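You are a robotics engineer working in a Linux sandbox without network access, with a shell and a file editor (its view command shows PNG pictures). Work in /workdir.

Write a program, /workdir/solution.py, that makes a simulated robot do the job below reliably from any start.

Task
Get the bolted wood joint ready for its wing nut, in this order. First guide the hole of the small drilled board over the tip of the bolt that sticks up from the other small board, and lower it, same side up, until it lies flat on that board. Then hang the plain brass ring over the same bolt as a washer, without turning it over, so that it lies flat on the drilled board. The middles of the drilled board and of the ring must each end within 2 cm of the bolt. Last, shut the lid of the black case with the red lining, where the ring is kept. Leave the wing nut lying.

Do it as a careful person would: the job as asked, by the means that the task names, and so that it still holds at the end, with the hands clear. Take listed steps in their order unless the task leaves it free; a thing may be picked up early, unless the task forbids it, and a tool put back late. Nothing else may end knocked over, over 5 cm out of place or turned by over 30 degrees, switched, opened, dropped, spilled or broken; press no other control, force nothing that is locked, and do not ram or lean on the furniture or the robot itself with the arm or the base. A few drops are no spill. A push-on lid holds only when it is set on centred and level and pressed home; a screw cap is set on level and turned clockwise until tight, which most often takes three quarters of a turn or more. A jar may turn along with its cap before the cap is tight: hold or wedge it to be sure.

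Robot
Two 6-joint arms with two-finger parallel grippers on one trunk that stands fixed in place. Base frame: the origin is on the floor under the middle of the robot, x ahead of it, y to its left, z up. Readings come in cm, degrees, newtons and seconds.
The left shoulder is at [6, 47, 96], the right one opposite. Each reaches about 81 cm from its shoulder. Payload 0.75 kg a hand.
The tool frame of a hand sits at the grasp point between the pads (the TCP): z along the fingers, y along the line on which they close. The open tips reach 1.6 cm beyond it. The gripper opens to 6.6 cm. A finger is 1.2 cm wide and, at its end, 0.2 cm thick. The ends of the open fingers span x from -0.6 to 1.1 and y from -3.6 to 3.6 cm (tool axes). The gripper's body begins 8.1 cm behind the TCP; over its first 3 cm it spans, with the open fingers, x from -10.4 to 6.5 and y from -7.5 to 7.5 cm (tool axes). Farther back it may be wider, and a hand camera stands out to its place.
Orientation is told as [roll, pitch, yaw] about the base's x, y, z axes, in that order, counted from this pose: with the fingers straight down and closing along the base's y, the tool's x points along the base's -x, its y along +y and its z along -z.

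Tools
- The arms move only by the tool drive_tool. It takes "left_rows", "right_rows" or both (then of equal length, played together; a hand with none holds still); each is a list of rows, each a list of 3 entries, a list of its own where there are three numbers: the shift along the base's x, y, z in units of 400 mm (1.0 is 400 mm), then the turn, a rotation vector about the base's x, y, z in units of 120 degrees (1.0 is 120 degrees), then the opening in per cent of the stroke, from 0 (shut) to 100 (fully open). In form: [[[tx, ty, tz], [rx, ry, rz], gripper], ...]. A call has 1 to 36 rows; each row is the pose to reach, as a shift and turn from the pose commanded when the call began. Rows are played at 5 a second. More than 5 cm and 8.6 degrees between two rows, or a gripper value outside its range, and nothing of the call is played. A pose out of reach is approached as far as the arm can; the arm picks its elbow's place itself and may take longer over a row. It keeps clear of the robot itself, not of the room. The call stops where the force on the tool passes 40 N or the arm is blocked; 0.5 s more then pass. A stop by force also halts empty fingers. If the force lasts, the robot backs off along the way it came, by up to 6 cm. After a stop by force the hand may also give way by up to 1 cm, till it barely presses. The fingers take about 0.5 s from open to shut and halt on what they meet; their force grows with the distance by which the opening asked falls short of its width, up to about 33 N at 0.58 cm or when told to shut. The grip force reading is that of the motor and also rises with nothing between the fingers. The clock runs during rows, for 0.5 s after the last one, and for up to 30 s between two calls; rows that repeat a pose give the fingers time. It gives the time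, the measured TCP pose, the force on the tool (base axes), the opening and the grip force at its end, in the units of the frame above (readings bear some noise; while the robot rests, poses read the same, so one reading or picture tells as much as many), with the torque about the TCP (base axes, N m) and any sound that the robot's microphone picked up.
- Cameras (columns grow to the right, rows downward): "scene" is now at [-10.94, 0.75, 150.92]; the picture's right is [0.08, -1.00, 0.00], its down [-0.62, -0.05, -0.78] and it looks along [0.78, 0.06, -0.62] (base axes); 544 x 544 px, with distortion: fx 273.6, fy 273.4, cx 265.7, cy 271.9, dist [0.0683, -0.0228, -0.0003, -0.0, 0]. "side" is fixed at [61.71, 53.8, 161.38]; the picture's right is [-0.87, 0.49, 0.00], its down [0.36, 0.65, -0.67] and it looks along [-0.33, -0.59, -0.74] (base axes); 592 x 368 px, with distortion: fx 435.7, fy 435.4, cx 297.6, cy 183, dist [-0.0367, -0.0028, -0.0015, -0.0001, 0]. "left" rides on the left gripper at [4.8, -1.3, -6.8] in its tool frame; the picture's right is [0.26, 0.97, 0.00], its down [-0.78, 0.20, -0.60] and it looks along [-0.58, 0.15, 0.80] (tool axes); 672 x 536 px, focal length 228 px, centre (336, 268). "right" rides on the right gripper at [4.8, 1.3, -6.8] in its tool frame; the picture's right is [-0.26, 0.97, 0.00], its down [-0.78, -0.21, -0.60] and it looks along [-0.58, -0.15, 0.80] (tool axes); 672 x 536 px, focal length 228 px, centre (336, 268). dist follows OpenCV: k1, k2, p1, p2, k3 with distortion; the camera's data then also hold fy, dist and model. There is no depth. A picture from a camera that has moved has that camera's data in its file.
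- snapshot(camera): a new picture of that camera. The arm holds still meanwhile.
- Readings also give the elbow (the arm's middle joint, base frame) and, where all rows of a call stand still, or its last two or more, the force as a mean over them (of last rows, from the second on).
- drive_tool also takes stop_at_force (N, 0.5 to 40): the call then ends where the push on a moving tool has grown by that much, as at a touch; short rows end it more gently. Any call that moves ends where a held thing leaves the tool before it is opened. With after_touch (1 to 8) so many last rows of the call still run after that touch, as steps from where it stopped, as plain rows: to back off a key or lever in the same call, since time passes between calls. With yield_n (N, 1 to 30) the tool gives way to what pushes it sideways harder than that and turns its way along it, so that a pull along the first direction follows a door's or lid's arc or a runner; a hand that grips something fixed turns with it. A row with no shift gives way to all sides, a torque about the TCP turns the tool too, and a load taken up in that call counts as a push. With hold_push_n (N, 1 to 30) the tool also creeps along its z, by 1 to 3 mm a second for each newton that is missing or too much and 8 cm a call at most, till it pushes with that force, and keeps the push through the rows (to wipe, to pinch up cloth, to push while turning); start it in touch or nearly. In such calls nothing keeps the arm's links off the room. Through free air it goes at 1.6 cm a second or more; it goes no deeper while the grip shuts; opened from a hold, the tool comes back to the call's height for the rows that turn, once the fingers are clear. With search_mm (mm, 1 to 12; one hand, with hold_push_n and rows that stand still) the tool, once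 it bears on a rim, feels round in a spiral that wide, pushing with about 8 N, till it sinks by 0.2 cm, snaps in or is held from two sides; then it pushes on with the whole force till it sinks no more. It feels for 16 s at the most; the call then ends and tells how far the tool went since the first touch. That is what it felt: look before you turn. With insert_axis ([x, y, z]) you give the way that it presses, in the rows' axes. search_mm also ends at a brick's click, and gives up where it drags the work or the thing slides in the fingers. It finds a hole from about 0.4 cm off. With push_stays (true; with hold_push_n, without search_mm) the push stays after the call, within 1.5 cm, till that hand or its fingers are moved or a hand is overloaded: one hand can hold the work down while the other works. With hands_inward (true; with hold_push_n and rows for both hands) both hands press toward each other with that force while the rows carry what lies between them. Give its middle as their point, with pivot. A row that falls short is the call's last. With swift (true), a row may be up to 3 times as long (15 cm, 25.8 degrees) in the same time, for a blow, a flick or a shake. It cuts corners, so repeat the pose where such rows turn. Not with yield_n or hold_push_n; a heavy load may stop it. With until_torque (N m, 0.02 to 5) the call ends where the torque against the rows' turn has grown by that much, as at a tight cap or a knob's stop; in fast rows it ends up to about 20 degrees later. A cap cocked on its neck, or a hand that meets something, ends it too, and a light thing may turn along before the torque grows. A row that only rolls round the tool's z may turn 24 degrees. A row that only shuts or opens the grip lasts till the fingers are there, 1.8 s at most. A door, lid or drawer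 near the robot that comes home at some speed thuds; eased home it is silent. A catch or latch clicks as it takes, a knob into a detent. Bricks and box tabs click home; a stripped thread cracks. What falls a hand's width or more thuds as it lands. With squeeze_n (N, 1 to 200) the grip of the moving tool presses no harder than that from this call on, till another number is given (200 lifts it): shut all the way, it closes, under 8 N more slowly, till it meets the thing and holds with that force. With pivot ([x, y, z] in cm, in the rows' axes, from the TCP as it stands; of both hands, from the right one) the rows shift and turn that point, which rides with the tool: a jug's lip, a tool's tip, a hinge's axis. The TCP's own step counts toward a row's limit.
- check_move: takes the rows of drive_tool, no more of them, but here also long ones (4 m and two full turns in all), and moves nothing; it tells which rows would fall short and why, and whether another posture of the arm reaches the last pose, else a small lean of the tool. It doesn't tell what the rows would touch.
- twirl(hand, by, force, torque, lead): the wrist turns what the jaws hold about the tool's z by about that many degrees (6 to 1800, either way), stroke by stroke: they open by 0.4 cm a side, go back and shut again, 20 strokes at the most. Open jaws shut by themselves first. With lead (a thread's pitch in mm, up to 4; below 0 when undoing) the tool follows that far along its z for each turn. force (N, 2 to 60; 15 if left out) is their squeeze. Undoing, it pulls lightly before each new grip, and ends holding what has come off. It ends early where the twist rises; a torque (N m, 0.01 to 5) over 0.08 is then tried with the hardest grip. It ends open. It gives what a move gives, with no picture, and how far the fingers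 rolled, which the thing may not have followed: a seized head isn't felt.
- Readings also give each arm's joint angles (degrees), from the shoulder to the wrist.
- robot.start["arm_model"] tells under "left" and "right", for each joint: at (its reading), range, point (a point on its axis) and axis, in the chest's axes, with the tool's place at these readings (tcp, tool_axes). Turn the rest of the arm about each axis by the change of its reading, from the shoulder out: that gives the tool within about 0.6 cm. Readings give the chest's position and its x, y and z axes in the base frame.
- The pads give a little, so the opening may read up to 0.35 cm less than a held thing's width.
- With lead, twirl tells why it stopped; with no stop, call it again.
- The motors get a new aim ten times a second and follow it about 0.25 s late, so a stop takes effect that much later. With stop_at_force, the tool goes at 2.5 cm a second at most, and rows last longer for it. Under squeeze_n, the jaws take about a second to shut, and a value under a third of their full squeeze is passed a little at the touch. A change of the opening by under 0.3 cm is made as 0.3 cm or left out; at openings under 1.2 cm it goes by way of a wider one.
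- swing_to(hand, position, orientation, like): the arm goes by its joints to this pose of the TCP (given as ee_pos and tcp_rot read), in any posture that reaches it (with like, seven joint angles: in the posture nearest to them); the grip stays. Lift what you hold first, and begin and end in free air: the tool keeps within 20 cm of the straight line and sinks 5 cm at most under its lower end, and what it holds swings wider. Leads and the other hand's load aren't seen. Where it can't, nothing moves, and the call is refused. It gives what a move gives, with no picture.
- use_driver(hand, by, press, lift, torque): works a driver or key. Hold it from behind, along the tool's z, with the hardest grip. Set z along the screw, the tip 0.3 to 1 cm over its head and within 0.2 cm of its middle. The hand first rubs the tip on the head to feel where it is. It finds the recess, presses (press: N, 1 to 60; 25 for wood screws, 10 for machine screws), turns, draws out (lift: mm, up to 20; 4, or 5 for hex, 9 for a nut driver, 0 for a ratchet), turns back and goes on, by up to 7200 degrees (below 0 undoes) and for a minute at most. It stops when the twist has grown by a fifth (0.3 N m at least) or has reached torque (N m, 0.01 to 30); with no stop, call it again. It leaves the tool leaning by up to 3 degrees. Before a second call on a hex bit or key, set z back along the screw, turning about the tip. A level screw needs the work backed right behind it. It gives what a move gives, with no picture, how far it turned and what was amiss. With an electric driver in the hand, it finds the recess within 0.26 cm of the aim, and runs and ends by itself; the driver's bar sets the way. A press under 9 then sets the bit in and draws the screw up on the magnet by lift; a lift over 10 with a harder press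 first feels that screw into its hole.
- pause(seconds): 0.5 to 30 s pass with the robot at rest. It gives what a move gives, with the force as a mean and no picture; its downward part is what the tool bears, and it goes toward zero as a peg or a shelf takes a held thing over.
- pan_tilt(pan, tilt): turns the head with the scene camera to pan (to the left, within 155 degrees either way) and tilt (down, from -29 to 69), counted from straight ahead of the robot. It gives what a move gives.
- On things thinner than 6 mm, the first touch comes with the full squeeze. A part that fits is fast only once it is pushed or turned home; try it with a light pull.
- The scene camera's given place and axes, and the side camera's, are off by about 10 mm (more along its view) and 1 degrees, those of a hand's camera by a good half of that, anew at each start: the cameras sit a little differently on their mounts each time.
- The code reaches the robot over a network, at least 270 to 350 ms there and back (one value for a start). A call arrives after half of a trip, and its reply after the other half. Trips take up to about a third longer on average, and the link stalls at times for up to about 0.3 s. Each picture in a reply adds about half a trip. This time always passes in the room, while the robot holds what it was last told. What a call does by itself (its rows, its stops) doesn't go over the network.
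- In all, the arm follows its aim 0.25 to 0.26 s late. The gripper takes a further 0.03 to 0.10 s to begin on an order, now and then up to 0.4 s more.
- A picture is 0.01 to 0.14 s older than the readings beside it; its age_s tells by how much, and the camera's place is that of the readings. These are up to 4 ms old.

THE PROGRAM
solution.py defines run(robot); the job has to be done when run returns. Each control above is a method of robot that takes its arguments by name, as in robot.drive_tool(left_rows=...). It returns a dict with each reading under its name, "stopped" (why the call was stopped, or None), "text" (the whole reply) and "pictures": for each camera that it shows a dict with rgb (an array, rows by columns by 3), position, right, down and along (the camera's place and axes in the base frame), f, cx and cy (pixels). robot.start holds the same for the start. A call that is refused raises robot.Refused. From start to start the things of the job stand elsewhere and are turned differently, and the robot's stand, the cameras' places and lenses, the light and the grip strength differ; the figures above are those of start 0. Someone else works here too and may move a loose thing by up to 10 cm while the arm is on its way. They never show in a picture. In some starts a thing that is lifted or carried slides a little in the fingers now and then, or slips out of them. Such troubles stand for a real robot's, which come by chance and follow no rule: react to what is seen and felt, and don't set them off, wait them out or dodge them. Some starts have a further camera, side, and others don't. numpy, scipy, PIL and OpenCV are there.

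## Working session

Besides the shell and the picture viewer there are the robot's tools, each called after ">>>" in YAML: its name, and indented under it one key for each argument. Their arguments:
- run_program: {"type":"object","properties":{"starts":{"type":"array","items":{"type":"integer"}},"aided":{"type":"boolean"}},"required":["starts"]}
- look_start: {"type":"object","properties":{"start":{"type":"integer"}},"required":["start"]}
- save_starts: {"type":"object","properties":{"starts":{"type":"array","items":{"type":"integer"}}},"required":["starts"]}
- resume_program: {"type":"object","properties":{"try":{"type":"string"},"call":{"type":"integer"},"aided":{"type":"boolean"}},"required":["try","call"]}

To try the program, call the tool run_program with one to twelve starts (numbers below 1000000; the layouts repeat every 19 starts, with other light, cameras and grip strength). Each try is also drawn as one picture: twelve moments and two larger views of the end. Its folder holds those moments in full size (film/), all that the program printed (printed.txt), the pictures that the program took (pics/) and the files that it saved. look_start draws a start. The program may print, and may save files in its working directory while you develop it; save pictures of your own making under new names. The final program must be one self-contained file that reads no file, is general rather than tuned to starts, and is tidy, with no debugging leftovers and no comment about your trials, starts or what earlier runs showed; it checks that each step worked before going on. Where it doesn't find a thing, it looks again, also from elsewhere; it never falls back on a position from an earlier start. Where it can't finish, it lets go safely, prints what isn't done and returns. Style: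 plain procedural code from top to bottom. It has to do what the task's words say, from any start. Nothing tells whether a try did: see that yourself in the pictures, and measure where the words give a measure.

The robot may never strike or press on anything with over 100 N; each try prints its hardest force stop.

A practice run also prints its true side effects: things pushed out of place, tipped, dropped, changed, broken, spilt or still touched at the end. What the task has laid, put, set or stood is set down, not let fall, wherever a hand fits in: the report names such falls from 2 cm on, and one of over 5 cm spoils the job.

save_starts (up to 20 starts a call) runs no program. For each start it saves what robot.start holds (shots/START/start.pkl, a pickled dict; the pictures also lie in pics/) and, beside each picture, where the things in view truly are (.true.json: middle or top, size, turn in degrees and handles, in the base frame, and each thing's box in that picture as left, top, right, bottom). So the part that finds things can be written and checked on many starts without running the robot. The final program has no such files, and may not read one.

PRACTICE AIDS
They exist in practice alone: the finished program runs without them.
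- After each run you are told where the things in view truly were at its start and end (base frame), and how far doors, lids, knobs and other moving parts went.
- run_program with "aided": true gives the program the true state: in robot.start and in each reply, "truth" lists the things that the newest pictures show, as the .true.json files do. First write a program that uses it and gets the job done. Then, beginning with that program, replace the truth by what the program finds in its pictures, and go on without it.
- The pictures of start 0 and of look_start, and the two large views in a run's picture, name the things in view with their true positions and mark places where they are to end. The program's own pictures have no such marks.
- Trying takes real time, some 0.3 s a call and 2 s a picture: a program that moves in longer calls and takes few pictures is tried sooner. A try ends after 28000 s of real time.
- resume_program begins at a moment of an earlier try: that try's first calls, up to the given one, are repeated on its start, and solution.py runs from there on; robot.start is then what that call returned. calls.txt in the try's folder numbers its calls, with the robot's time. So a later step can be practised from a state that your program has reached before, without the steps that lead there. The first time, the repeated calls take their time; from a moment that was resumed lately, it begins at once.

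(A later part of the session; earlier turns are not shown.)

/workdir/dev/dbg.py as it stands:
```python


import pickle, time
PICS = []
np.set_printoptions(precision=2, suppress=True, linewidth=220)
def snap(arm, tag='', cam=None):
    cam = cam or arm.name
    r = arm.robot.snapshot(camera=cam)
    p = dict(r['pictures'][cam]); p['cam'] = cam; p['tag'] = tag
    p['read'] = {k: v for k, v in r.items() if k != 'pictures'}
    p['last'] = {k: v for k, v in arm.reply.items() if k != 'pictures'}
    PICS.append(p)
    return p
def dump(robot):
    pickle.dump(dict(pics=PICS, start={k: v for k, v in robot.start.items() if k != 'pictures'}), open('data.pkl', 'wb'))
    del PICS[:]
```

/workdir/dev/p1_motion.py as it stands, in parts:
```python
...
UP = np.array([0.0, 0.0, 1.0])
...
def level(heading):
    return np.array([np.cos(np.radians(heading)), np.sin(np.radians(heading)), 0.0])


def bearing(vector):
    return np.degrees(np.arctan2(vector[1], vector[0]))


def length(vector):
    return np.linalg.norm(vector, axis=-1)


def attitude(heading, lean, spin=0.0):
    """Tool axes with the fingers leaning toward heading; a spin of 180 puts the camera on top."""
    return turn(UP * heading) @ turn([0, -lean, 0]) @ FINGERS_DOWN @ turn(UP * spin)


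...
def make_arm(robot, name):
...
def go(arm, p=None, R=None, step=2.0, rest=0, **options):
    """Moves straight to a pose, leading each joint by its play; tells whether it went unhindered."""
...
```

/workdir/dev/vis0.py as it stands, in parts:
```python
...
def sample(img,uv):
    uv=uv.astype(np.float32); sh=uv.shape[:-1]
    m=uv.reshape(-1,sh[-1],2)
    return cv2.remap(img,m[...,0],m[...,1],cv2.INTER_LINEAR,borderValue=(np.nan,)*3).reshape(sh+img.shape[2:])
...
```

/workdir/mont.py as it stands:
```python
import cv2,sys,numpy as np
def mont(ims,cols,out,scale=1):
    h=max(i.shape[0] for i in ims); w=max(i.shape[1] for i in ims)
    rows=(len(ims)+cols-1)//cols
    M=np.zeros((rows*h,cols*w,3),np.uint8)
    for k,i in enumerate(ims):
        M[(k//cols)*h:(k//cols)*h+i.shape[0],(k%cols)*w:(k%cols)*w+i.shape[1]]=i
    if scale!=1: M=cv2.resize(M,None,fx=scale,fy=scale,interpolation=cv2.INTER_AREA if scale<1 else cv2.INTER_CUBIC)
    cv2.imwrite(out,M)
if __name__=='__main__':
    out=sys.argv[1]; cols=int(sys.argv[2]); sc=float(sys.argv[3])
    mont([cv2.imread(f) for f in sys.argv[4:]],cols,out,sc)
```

View /workdir/v/a.png

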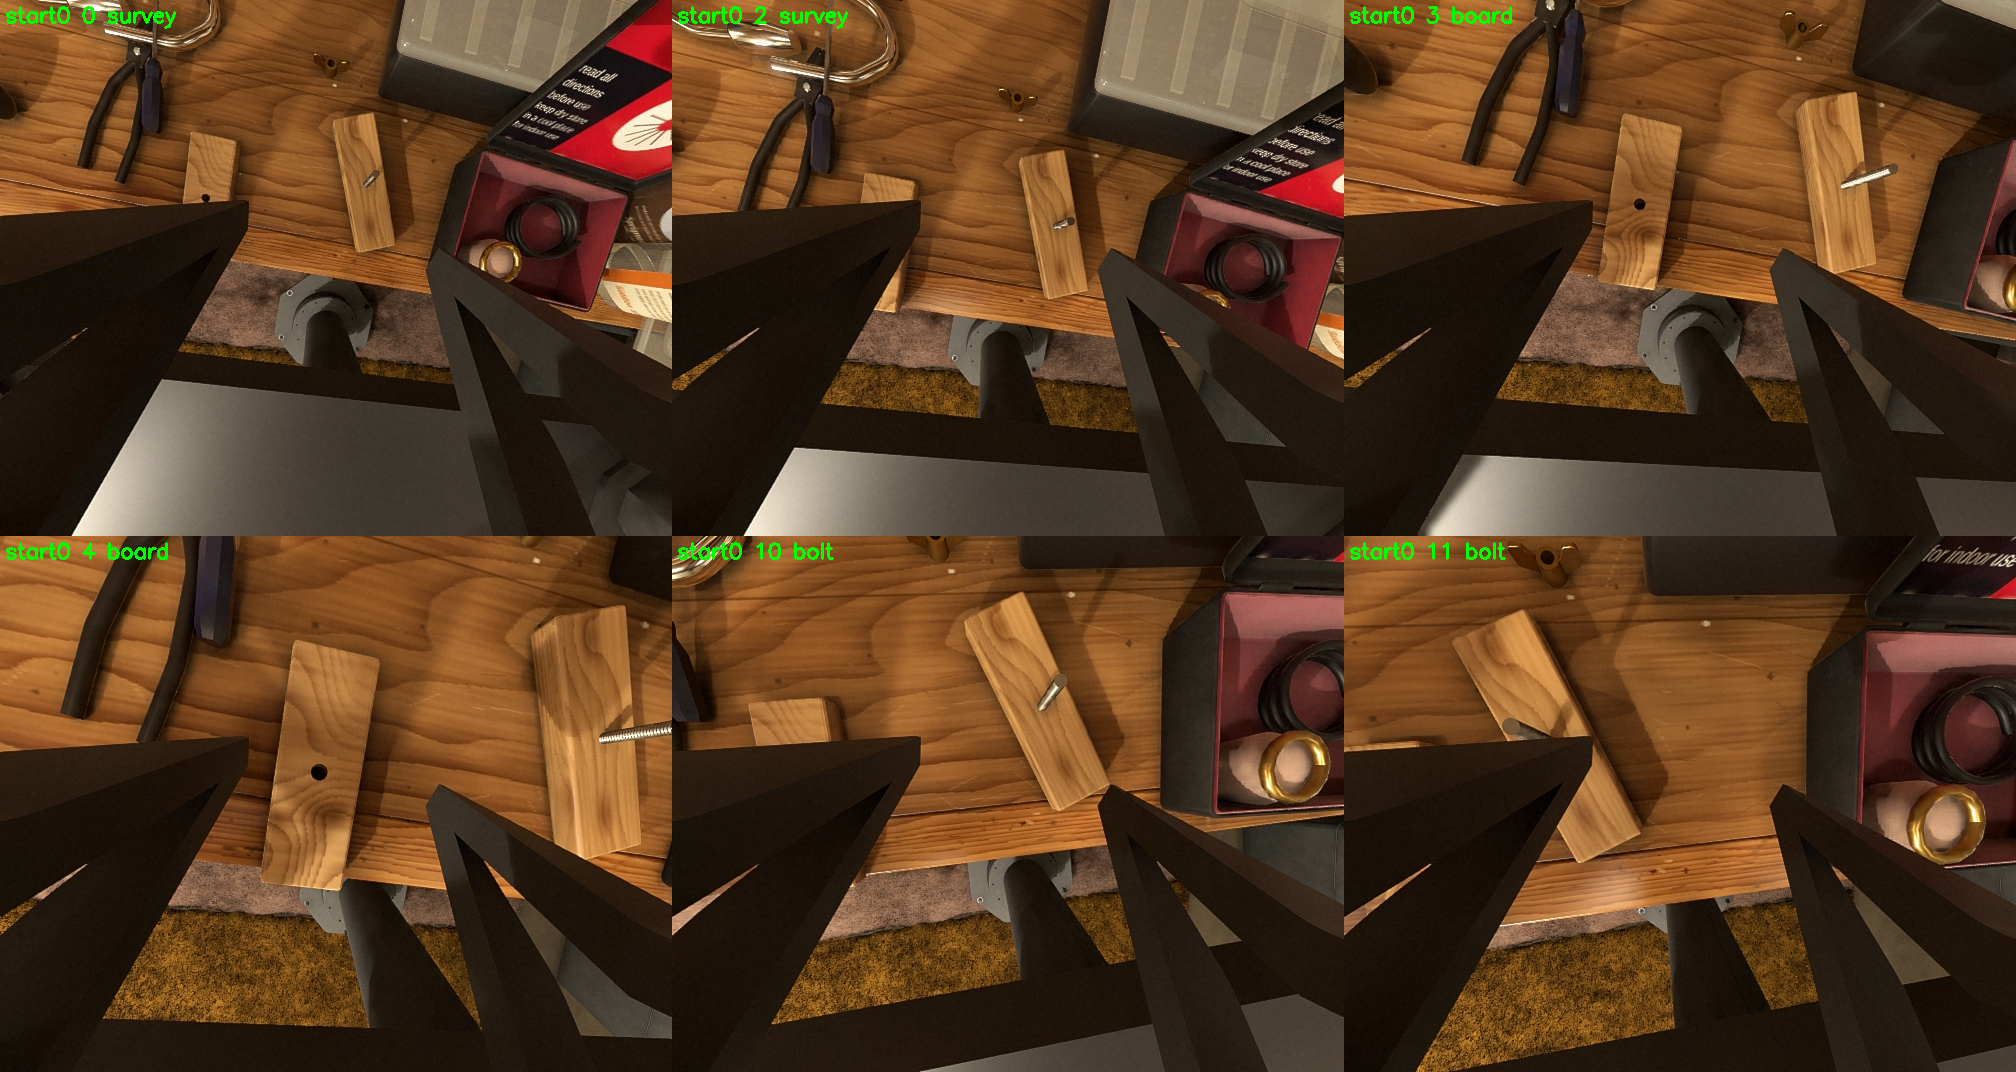

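View /workdir/v/b.png

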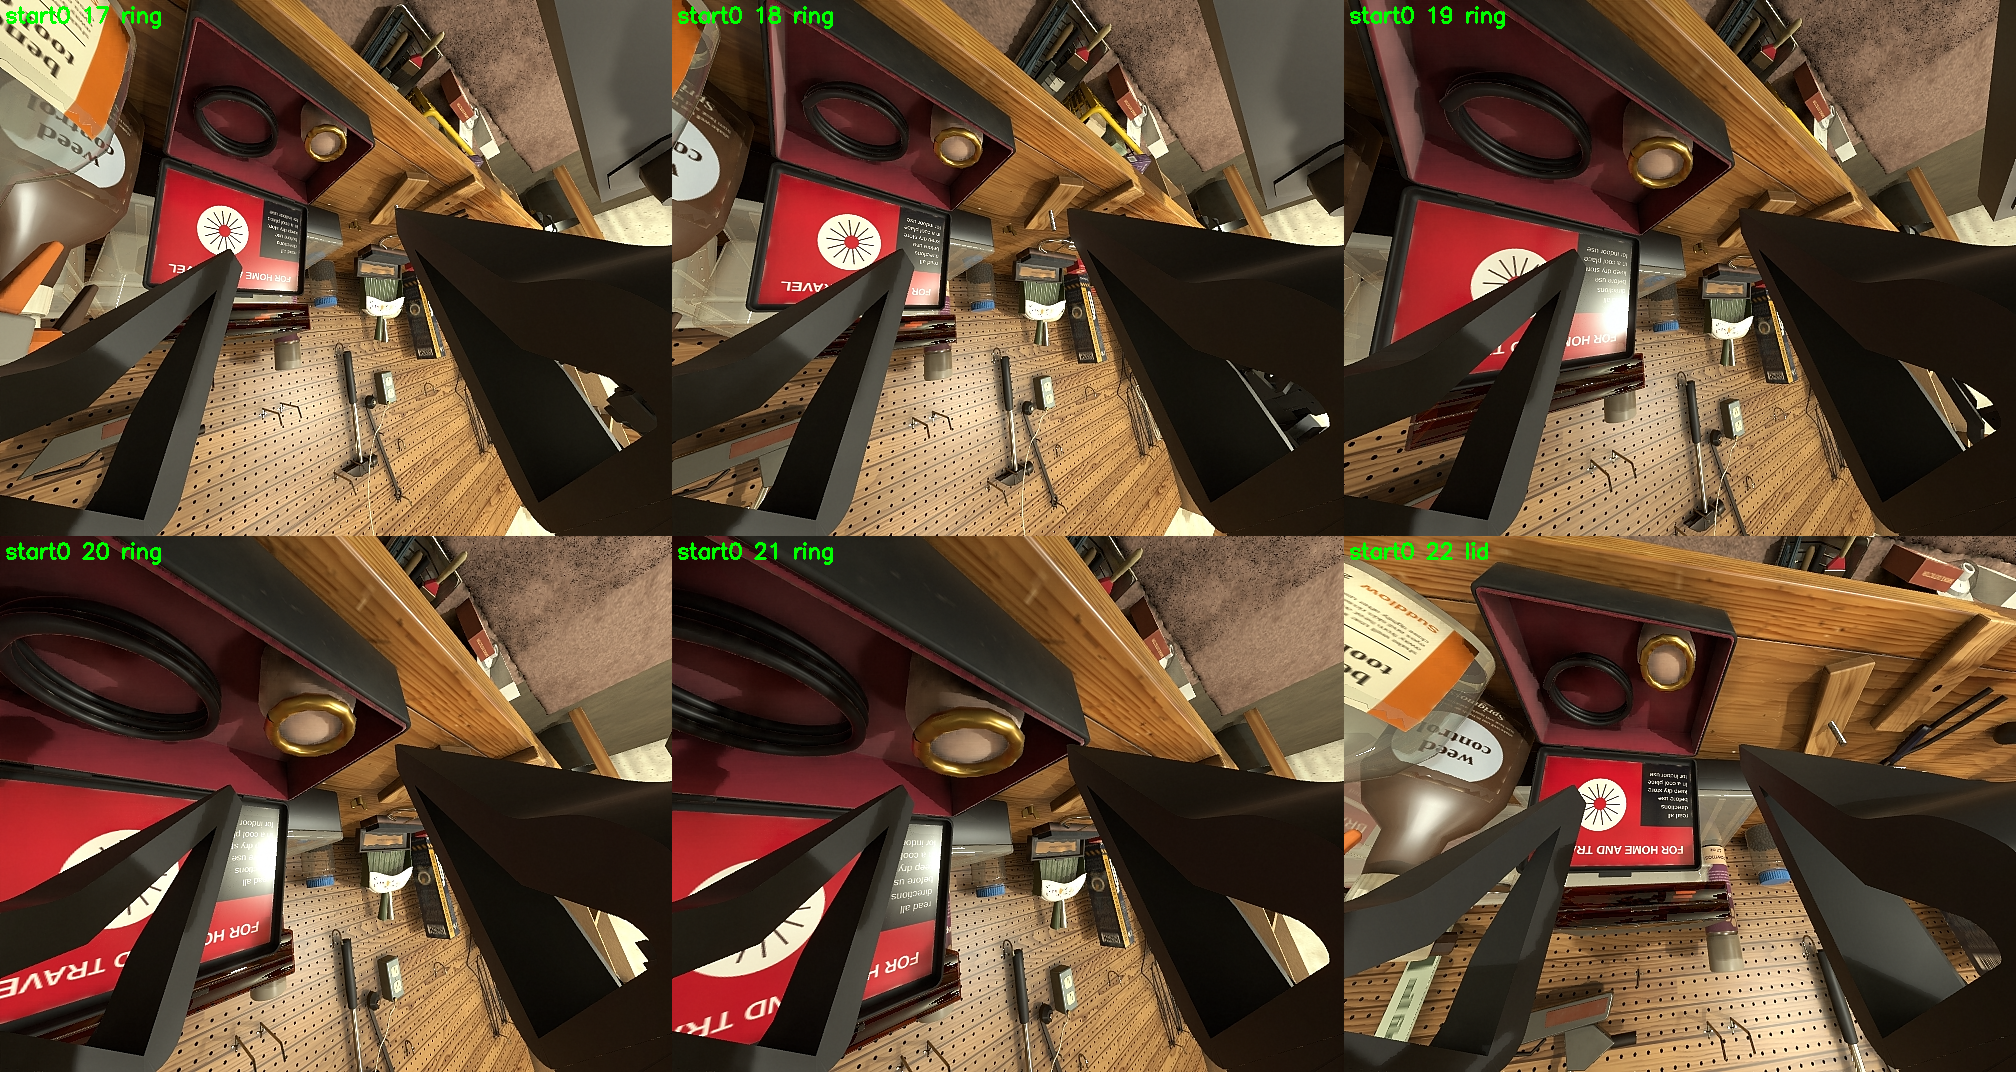

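```bash
cd /workdir && python - <<'E'
import pickle,cv2,numpy as np
from mont import mont
ims=[]
for s in (0,3):
    D=pickle.load(open(f'runs/003_start{s}/data.pkl','rb'))['pics']
    for p in D:
        if p['tag']=='open':
            im=np.asarray(p['rgb'])[120:400,170:510,::-1]
            im=(255*(im/255.)**.6).astype(np.uint8)
            ims.append(cv2.resize(im,None,fx=1.5,fy=1.5,interpolation=cv2.INTER_CUBIC)); print(p['last']['left_opening'])
mont(ims,4,'v/a.png')
import json,glob
for s in range(19):
    T={}
    for f in glob.glob(f'shots/{s}/pics/*.true.json'):
        for t in json.load(open(f))['things']: T[t['name']]=t
    g=lambda n:(T[n]['centre'][:2],T[n].get('turn',T[n].get('yaw'))) if n in T else None
    print(s,g('brass ring'),g('drilled board'),g('board with bolt'),g('red-lined case'))
print(T['brass ring'],T['buffing pad'],T['red-lined case lid'])
E
```

```text
4.61
2.6
0.0
6.55
4.6
2.61
0.0
6.59
0 ([37.9, -10.3], -90.0) ([39.1, 24.4], -90.0) ([44.4, 6.4], 22.0) ([42.0, -14.8], -93.0)
1 ([42.9, -15.3], -90.0) ([44.2, 20.6], -90.0) ([49.9, 4.2], -50.0) ([47.0, -19.8], -93.0)
2 ([37.9, -15.3], -90.0) ([42.2, 16.3], -90.0) ([39.2, 4.8], 30.0) ([42.0, -19.8], -93.0)
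3 ([37.9, -15.3], -90.0) ([37.3, 19.0], -90.0) ([39.6, 4.6], -95.0) ([42.0, -19.8], -93.0)
4 ([37.9, -15.3], -90.0) ([41.4, 21.0], -90.0) ([39.1, 6.2], -84.0) ([42.0, -19.8], -93.0)
5 ([32.9, -15.3], -90.0) ([35.3, 15.3], -90.0) ([34.0, -1.9], 5.0) ([37.0, -19.8], -93.0)
6 ([37.9, -15.3], -90.0) ([39.9, 20.4], -90.0) ([44.6, 5.7], -80.0) ([42.0, -19.8], -93.0)
7 ([37.9, -10.3], -90.0) ([39.6, 23.1], -90.0) ([44.6, 13.0], -173.0) ([42.0, -14.8], -93.0)
8 ([42.9, -10.3], -90.0) ([43.4, 14.2], -90.0) ([47.1, 2.7], 162.0) ([47.0, -14.8], -93.0)
9 ([42.9, -15.3], -90.0) ([55.5, 15.3], -90.0) ([46.2, 0.6], 58.0) ([47.0, -19.8], -93.0)
10 ([42.9, -15.3], -90.0) ([44.2, 18.6], -90.0) ([47.0, 3.2], -7.0) ([47.0, -19.8], -93.0)
11 ([37.9, -10.3], -90.0) ([38.6, 25.2], -90.0) ([41.0, 10.3], 103.0) ([42.0, -14.8], -93.0)
12 ([37.9, -10.3], -90.0) ([38.7, 23.9], -90.0) ([42.4, 7.1], -72.0) ([42.0, -14.8], -93.0)
13 ([37.9, -10.3], -90.0) ([39.1, 20.9], -90.0) ([45.7, 10.2], -33.0) ([42.0, -14.8], -93.0)
14 ([37.9, -10.3], -90.0) ([42.0, 21.2], -90.0) ([43.1, 7.4], -95.0) ([42.0, -14.8], -93.0)
15 ([37.9, -10.3], -90.0) ([53.3, 19.4], -90.0) ([41.2, 5.6], 93.0) ([42.0, -14.8], -93.0)
16 ([37.9, -10.3], -90.0) ([41.4, 18.5], -90.0) ([42.4, 2.9], 176.0) ([42.0, -14.8], -93.0)
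17 ([42.9, -10.3], -90.0) ([45.7, 23.2], -90.0) ([51.9, 5.9], -123.0) ([47.0, -14.8], -93.0)
18 ([42.9, -15.3], -90.0) ([46.2, 18.5], -90.0) ([47.5, 3.0], 84.0) ([47.0, -19.8], -93.0)
{'name': 'brass ring', 'centre': [42.9, -15.3, 85.4], 'size': [5.5, 5.6, 1.1], 'yaw': -90.0, 'tilt': 0, 'foot_top_z': [84.9, 86.0], 'box': [128, 180, 170, 216]} {'name': 'buffing pad', 'centre': [42.9, -15.3, 82.9], 'size': [5.6, 5.6, 5.0], 'yaw': -90.0, 'tilt': 0, 'foot_top_z': [80.4, 85.4], 'box': [135, 176, 184, 212]} {'name': 'red-lined case lid', 'centre': [57.7, -20.4, 92.2], 'handles': [[58.9, -20.4, 100.1]], 'moves': 'turns', 'axis': [0.05, 1.0, 0.0], 'pivot': [54.7, -20.2, 85.0], 'now': 104.0, 'shut_open': [0.0, 104.0], 'box': [45, 239, 130, 350]}
```

View /workdir/v/a.png

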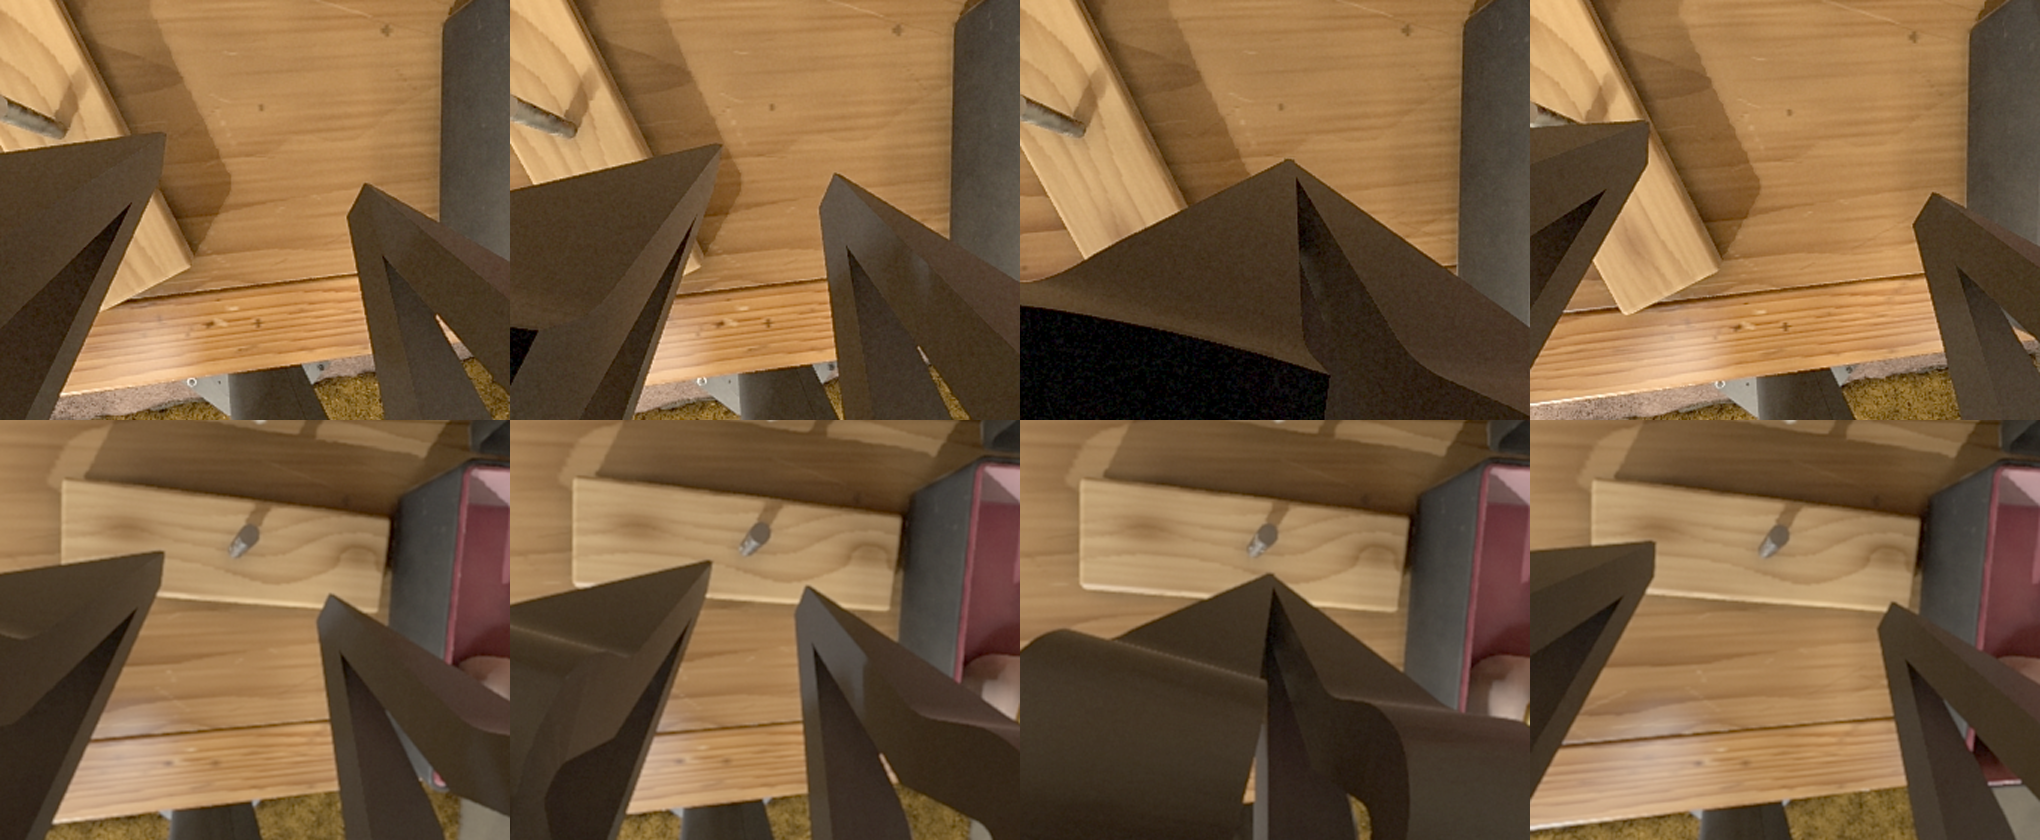

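```bash
cd /workdir && cat > dev/fing.py <<'E'
import pickle,cv2,numpy as np,sys
sys.path[:0]=['/workdir','/workdir/dev']
from vis0 import sample
from scipy.optimize import least_squares
from scipy.ndimage import gaussian_filter1d
from scipy.spatial.transform import Rotation as Rot
from mont import mont
np.set_printoptions(precision=3,suppress=True,linewidth=200)
AX=np.array([[.2555,.9668,0],[-.7757,.2045,-.597],[-.5774,.153,.802]]).T
u,_,vt=np.linalg.svd(AX);AX=u@vt
C=np.array([4.7,-1.3,-6.8])
def model(m,o):
    ax,az,bx,bz,kx,ux,uy,th,dy=m
    S=[]
    for s in (-1,1):
        y=s*(o/2+dy)
        A=np.array([ax,y,az]);B=np.array([bx,y,bz]);A2=A+[0,s*th,0]
        if o>2:
            for t in np.arange(.3,2.6,.3): S.append((B+t*np.array([-kx,0,-1]),.15*np.array([-kx,0,-1]),np.array([0,-s,0])))
        if o>4:
            for t in (.25,.5,.75): S.append((A+t*(B-A),.1*(B-A),np.array([0,-s,0])))
        for t in np.arange(.3,2.6,.3): S.append((A2+t*np.array([ux,s*uy,-1]),.15*np.array([ux,s*uy,-1]),np.array([1,0,.5])))
    return map(np.array,zip(*S))
def proj(P,x,p):
    X=(P-C-x[:3])@(Rot.from_rotvec(x[3:6],degrees=True).as_matrix()@AX)
    return p['f']*X[:,:2]/X[:,2:]+[p['cx']-.5,p['cy']-.5]
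def edges(p,m,x,reach):
    P,T,N=model(m,p['o']); q=proj(P,x,p);t=proj(P+T,x,p)-q
    n=np.stack([-t[:,1],t[:,0]],1); n/=np.linalg.norm(n,axis=1)[:,None]
    n*=np.sign(((proj(P+.1*N,x,p)-q)*n).sum(1))[:,None]
    s=np.arange(-reach-4,reach+4.01,.5)
    uv=q[:,None,None]+s[None,:,None,None]*n[:,None,None]+np.linspace(-1,1,5)[None,None,:,None]*t[:,None,None]
    prof=sample(p['F'],uv).mean(2); g=gaussian_filter1d(prof,1.6,axis=1,order=1)*4
    k=g[:,8:-8].argmax(1)+8;i=np.arange(len(q));a,b,c=g[i,k-1],g[i,k],g[i,k+1]
    off=s[k]+.5*np.clip(.5*(a-c)/np.minimum(a-2*b+c,-1e-6),-1,1)
    return q+off[:,None]*n,n,(b>20)&(prof[i,k-6]<70)
pics=[];k=0
for s in (0,3,5,9):
    for p in pickle.load(open(f'/workdir/runs/003_start{s}/data.pkl','rb'))['pics']:
        if p['tag'] in('open','bolt') and p['cam']=='left':
            p['o']=p['last']['left_opening'];p['k']=k;p['F']=np.asarray(p['rgb'])[...,0].astype(np.float32);pics.append(p)
    k+=1
m=np.array([.75,1.6,-.25,1.6,.25,.3,.35,.2,0]);X=np.zeros((k,6))
for j in range(k):
    p=[p for p in pics if p['k']==j and p['tag']=='open'][-1]
    best=None
    P,T,N=model(m,p['o'])
    for dx in np.arange(-1.2,1.3,.1):
      for dy in np.arange(-1.2,1.3,.1):
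        for dz in np.arange(-1,1.1,.25):
            x=np.array([dx,dy,dz,0,0,0]); sc=(sample(p['F'],proj(P+.15*N,x,p)[None])-sample(p['F'],proj(P-.15*N,x,p)[None])).clip(-60,60).mean()
            if best is None or sc>best[0]: best=sc,x
    X[j]=best[1];print(best)
for reach in (10,8,6,4,3,2,2):
    E=[edges(p,m,X[p['k']],reach) for p in pics]
    def f(z):
        mm=z[:9];XX=z[9:].reshape(-1,6);r=[]
        for p,(q,n,ok) in zip(pics,E): r.append(((proj(next(model(mm,p['o'])),XX[p['k']],p)-q)*n).sum(1)[ok])
        return np.concatenate(r+[(XX*[.3,.3,.3,.4,.4,.4]).ravel(),[(mm[3]-1.6)*50,(mm[0]+mm[2]-.5)*25]])
    z=least_squares(f,np.r_[m,X.ravel()],loss='soft_l1',f_scale=.5).x;m=z[:9];X=z[9:].reshape(-1,6)
    print(reach,m,np.median(abs(f(z))))
print(X)
ims=[]
for p,(q,n,ok) in list(zip(pics,E))[1::3]:
    im=cv2.resize(np.asarray(p['rgb'])[120:400,170:510,::-1],None,fx=1.5,fy=1.5,interpolation=cv2.INTER_CUBIC)
    for a,o in zip(proj(next(model(m,p['o'])),X[p['k']],p),ok): cv2.circle(im,tuple(((a-[170,120]+.5)*1.5-.5).round().astype(int)),1,(0,255,0) if o else (0,0,255),-1)
    ims.append(im)
mont(ims,4,'/workdir/v/a.png')
E
python dev/fing.py
```

```text
(np.float32(38.117317), array([-0.4 ,  0.2 ,  0.75,  0.  ,  0.  ,  0.  ]))
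(np.float32(51.05448), array([0. , 0.3, 0. , 0. , 0. , 0. ]))
(np.float32(45.249794), array([-1. ,  0. ,  0.5,  0. ,  0. ,  0. ]))
(np.float32(50.32283), array([-0.5,  0.3,  0.5,  0. ,  0. ,  0. ]))
10 [ 0.8    1.607 -0.299  1.6    0.155  0.212  0.414 -0.299  0.131] 0.19984383760889293
8 [ 0.803  1.598 -0.303  1.6    0.173  0.222  0.387 -0.173  0.097] 0.17527639791198013
6 [ 0.805  1.591 -0.305  1.6    0.173  0.223  0.384 -0.174  0.1  ] 0.18829610174594497
4 [ 0.805  1.585 -0.305  1.6    0.173  0.223  0.385 -0.173  0.099] 0.18041567081504212
3 [ 0.804  1.586 -0.304  1.6    0.173  0.222  0.386 -0.168  0.096] 0.17501658566287057
2 [ 0.803  1.586 -0.303  1.6    0.173  0.223  0.385 -0.165  0.096] 0.17683172947583195
2 [ 0.803  1.586 -0.303  1.6    0.173  0.223  0.384 -0.163  0.096] 0.1786531866851136
[[-0.677  0.227  1.128  1.94   0.17   0.382]
 [ 0.026  0.378 -0.43   1.104  0.044 -0.093]
 [-0.844  0.187  0.095  1.092 -0.389  0.256]
 [-0.565  0.378  0.074  0.924  0.041 -0.261]]
```

View /workdir/v/a.png

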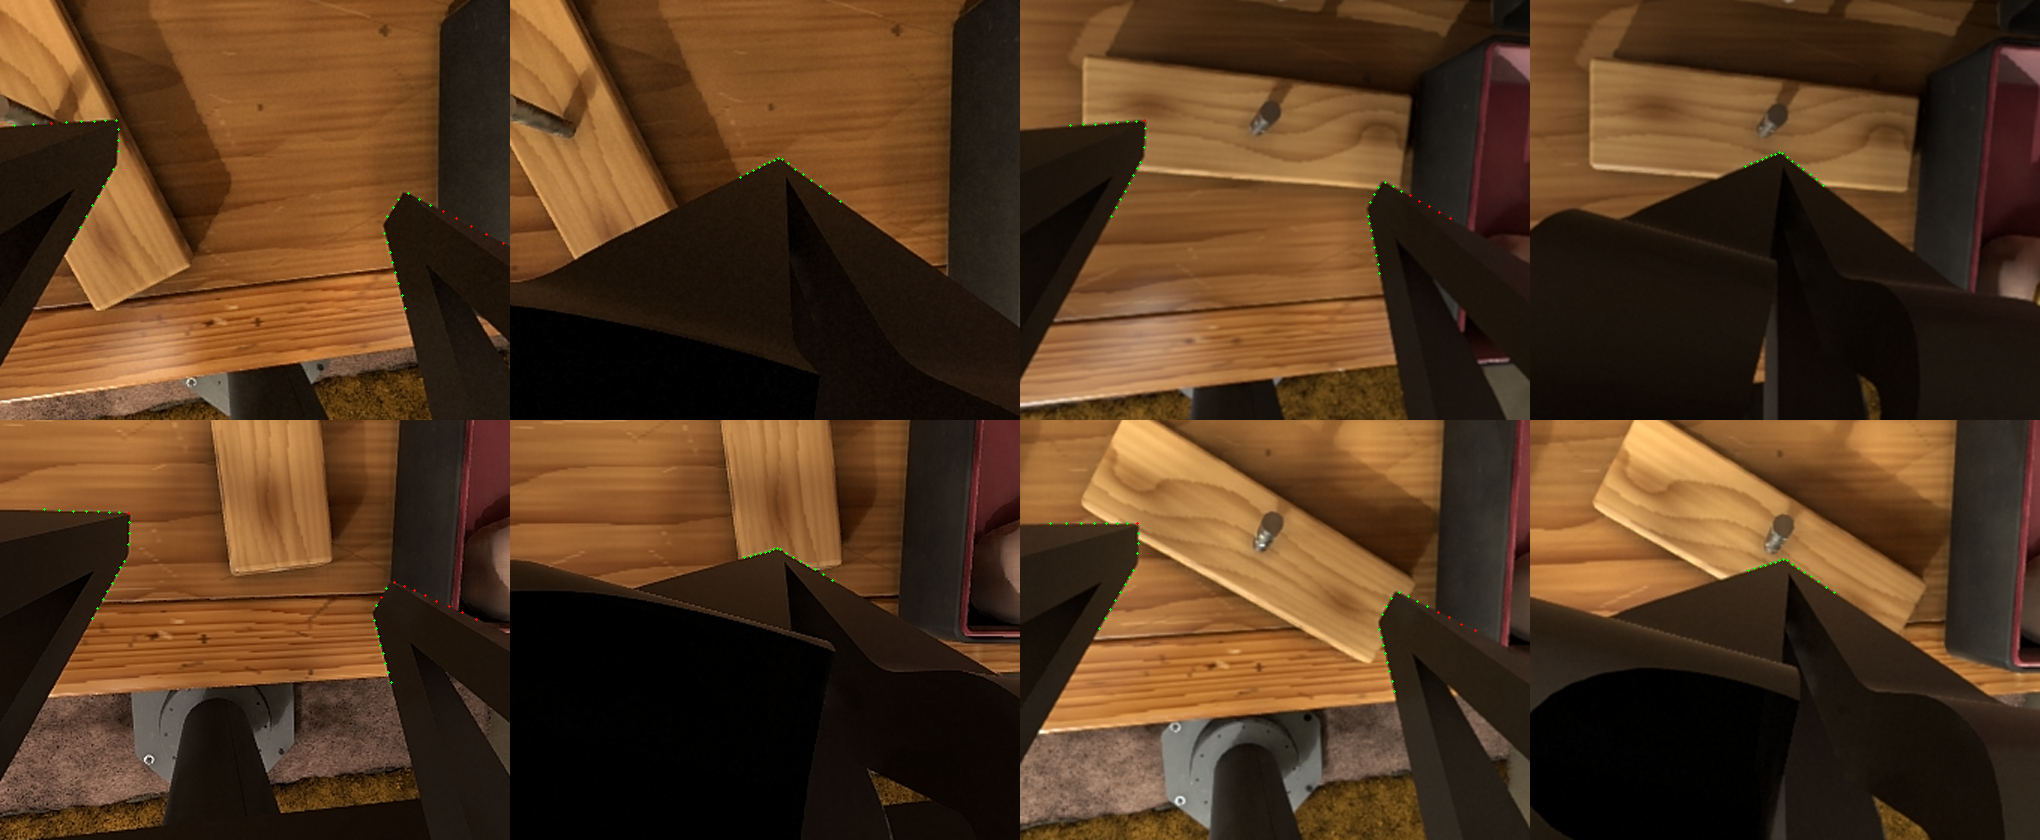

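```bash
cd /workdir && python - <<'E'
s=open('dev/fing.py').read()
s=s.replace("ax,az,bx,bz,kx,ux,uy,th,dy=m","ax,az,bx,bz,kx,ux,uy,th,dy,ky=m").replace("[-kx,0,-1]","[-kx,s*ky,-1]").replace(".35,.2,0])",".35,.2,0,0])").replace("z[:9]","z[:10]").replace("z[9:]","z[10:]")
s=s.replace("np.arange(.3,2.6,.3)","np.arange(.3,3.2,.3)").replace("(b>20)","(b>25)")
open('dev/fing.py','w').write(s)
E
python dev/fing.py | tail -6
```

```text
2 [ 0.764  1.602 -0.263  1.6    0.335  0.206  0.431  0.026  0.001  0.087] 0.12244866855188816
2 [ 0.764  1.602 -0.263  1.6    0.335  0.206  0.431  0.026  0.001  0.087] 0.12338877980134948
[[-0.785  0.042  1.408  0.662  0.168 -0.063]
 [-0.061  0.189 -0.123  0.041 -0.142 -0.516]
 [-0.986 -0.015  0.378 -0.201 -0.159 -0.146]
 [-0.673  0.204  0.357 -0.148  0.03  -0.63 ]]
```

```bash
cd /workdir && cat > dev/exp4.py <<'E'


def truth(p,n):
    return np.array([t['centre'] for t in p['read']['truth'] if t['name']==n][0])
def run(robot):
    L,Rt=make_arm(robot,'left'),make_arm(robot,'right')
    def mv(p,R,tag):
        go(L,p,R); go(L,p,R,rest=1); return snap(L,tag)
    try:
        go(Rt,[22,-30,116],attitude(0,0))
        go(L,[34,14,110],attitude(0,10,90))
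        R=attitude(0,30,180)
        go(L,[36,12,105],R)
        T={}
        for p in ([40,16,102],[46,13,100],[40,9,100]):
            s=mv(p,R,'survey'); T.update({t['name']:np.array(t['centre']) for t in s['read']['truth']})
        hole=T['drilled board']
        for p in ([hole[0]-4,hole[1]-1,92],[hole[0]-1,hole[1],87]):
            s=mv(p,R,'board')
        T.update({t['name']:np.array(t['centre']) for t in s['read']['truth']})
        bolt=T['board with bolt']
        go(L,L.p+[0,0,6],R)
        s=mv([bolt[0]-4,bolt[1]+3,92],attitude(-10,30,180),'bolt')
        ring=T['brass ring']
        h=bearing(ring-L.shoulder)+12
        d=length((ring-L.shoulder)[:2]); lean=max(30,np.degrees(np.arcsin((d-58.3)/20))) if d>58.3 else 30
        print(d,lean)
        R=attitude(h,lean,180)
        go(L,[ring[0]-6,ring[1]+16,100],R)
        for back,up in ((8,12),(3,7),(1,4)):
            mv(ring-back*level(h)+up*UP,R,'ring'); print(L.q.round(0))
    finally:
        dump(robot)
E
cat dev/p1_motion.py dev/dbg.py dev/exp4.py > solution.py
```

```text
(no output)
```

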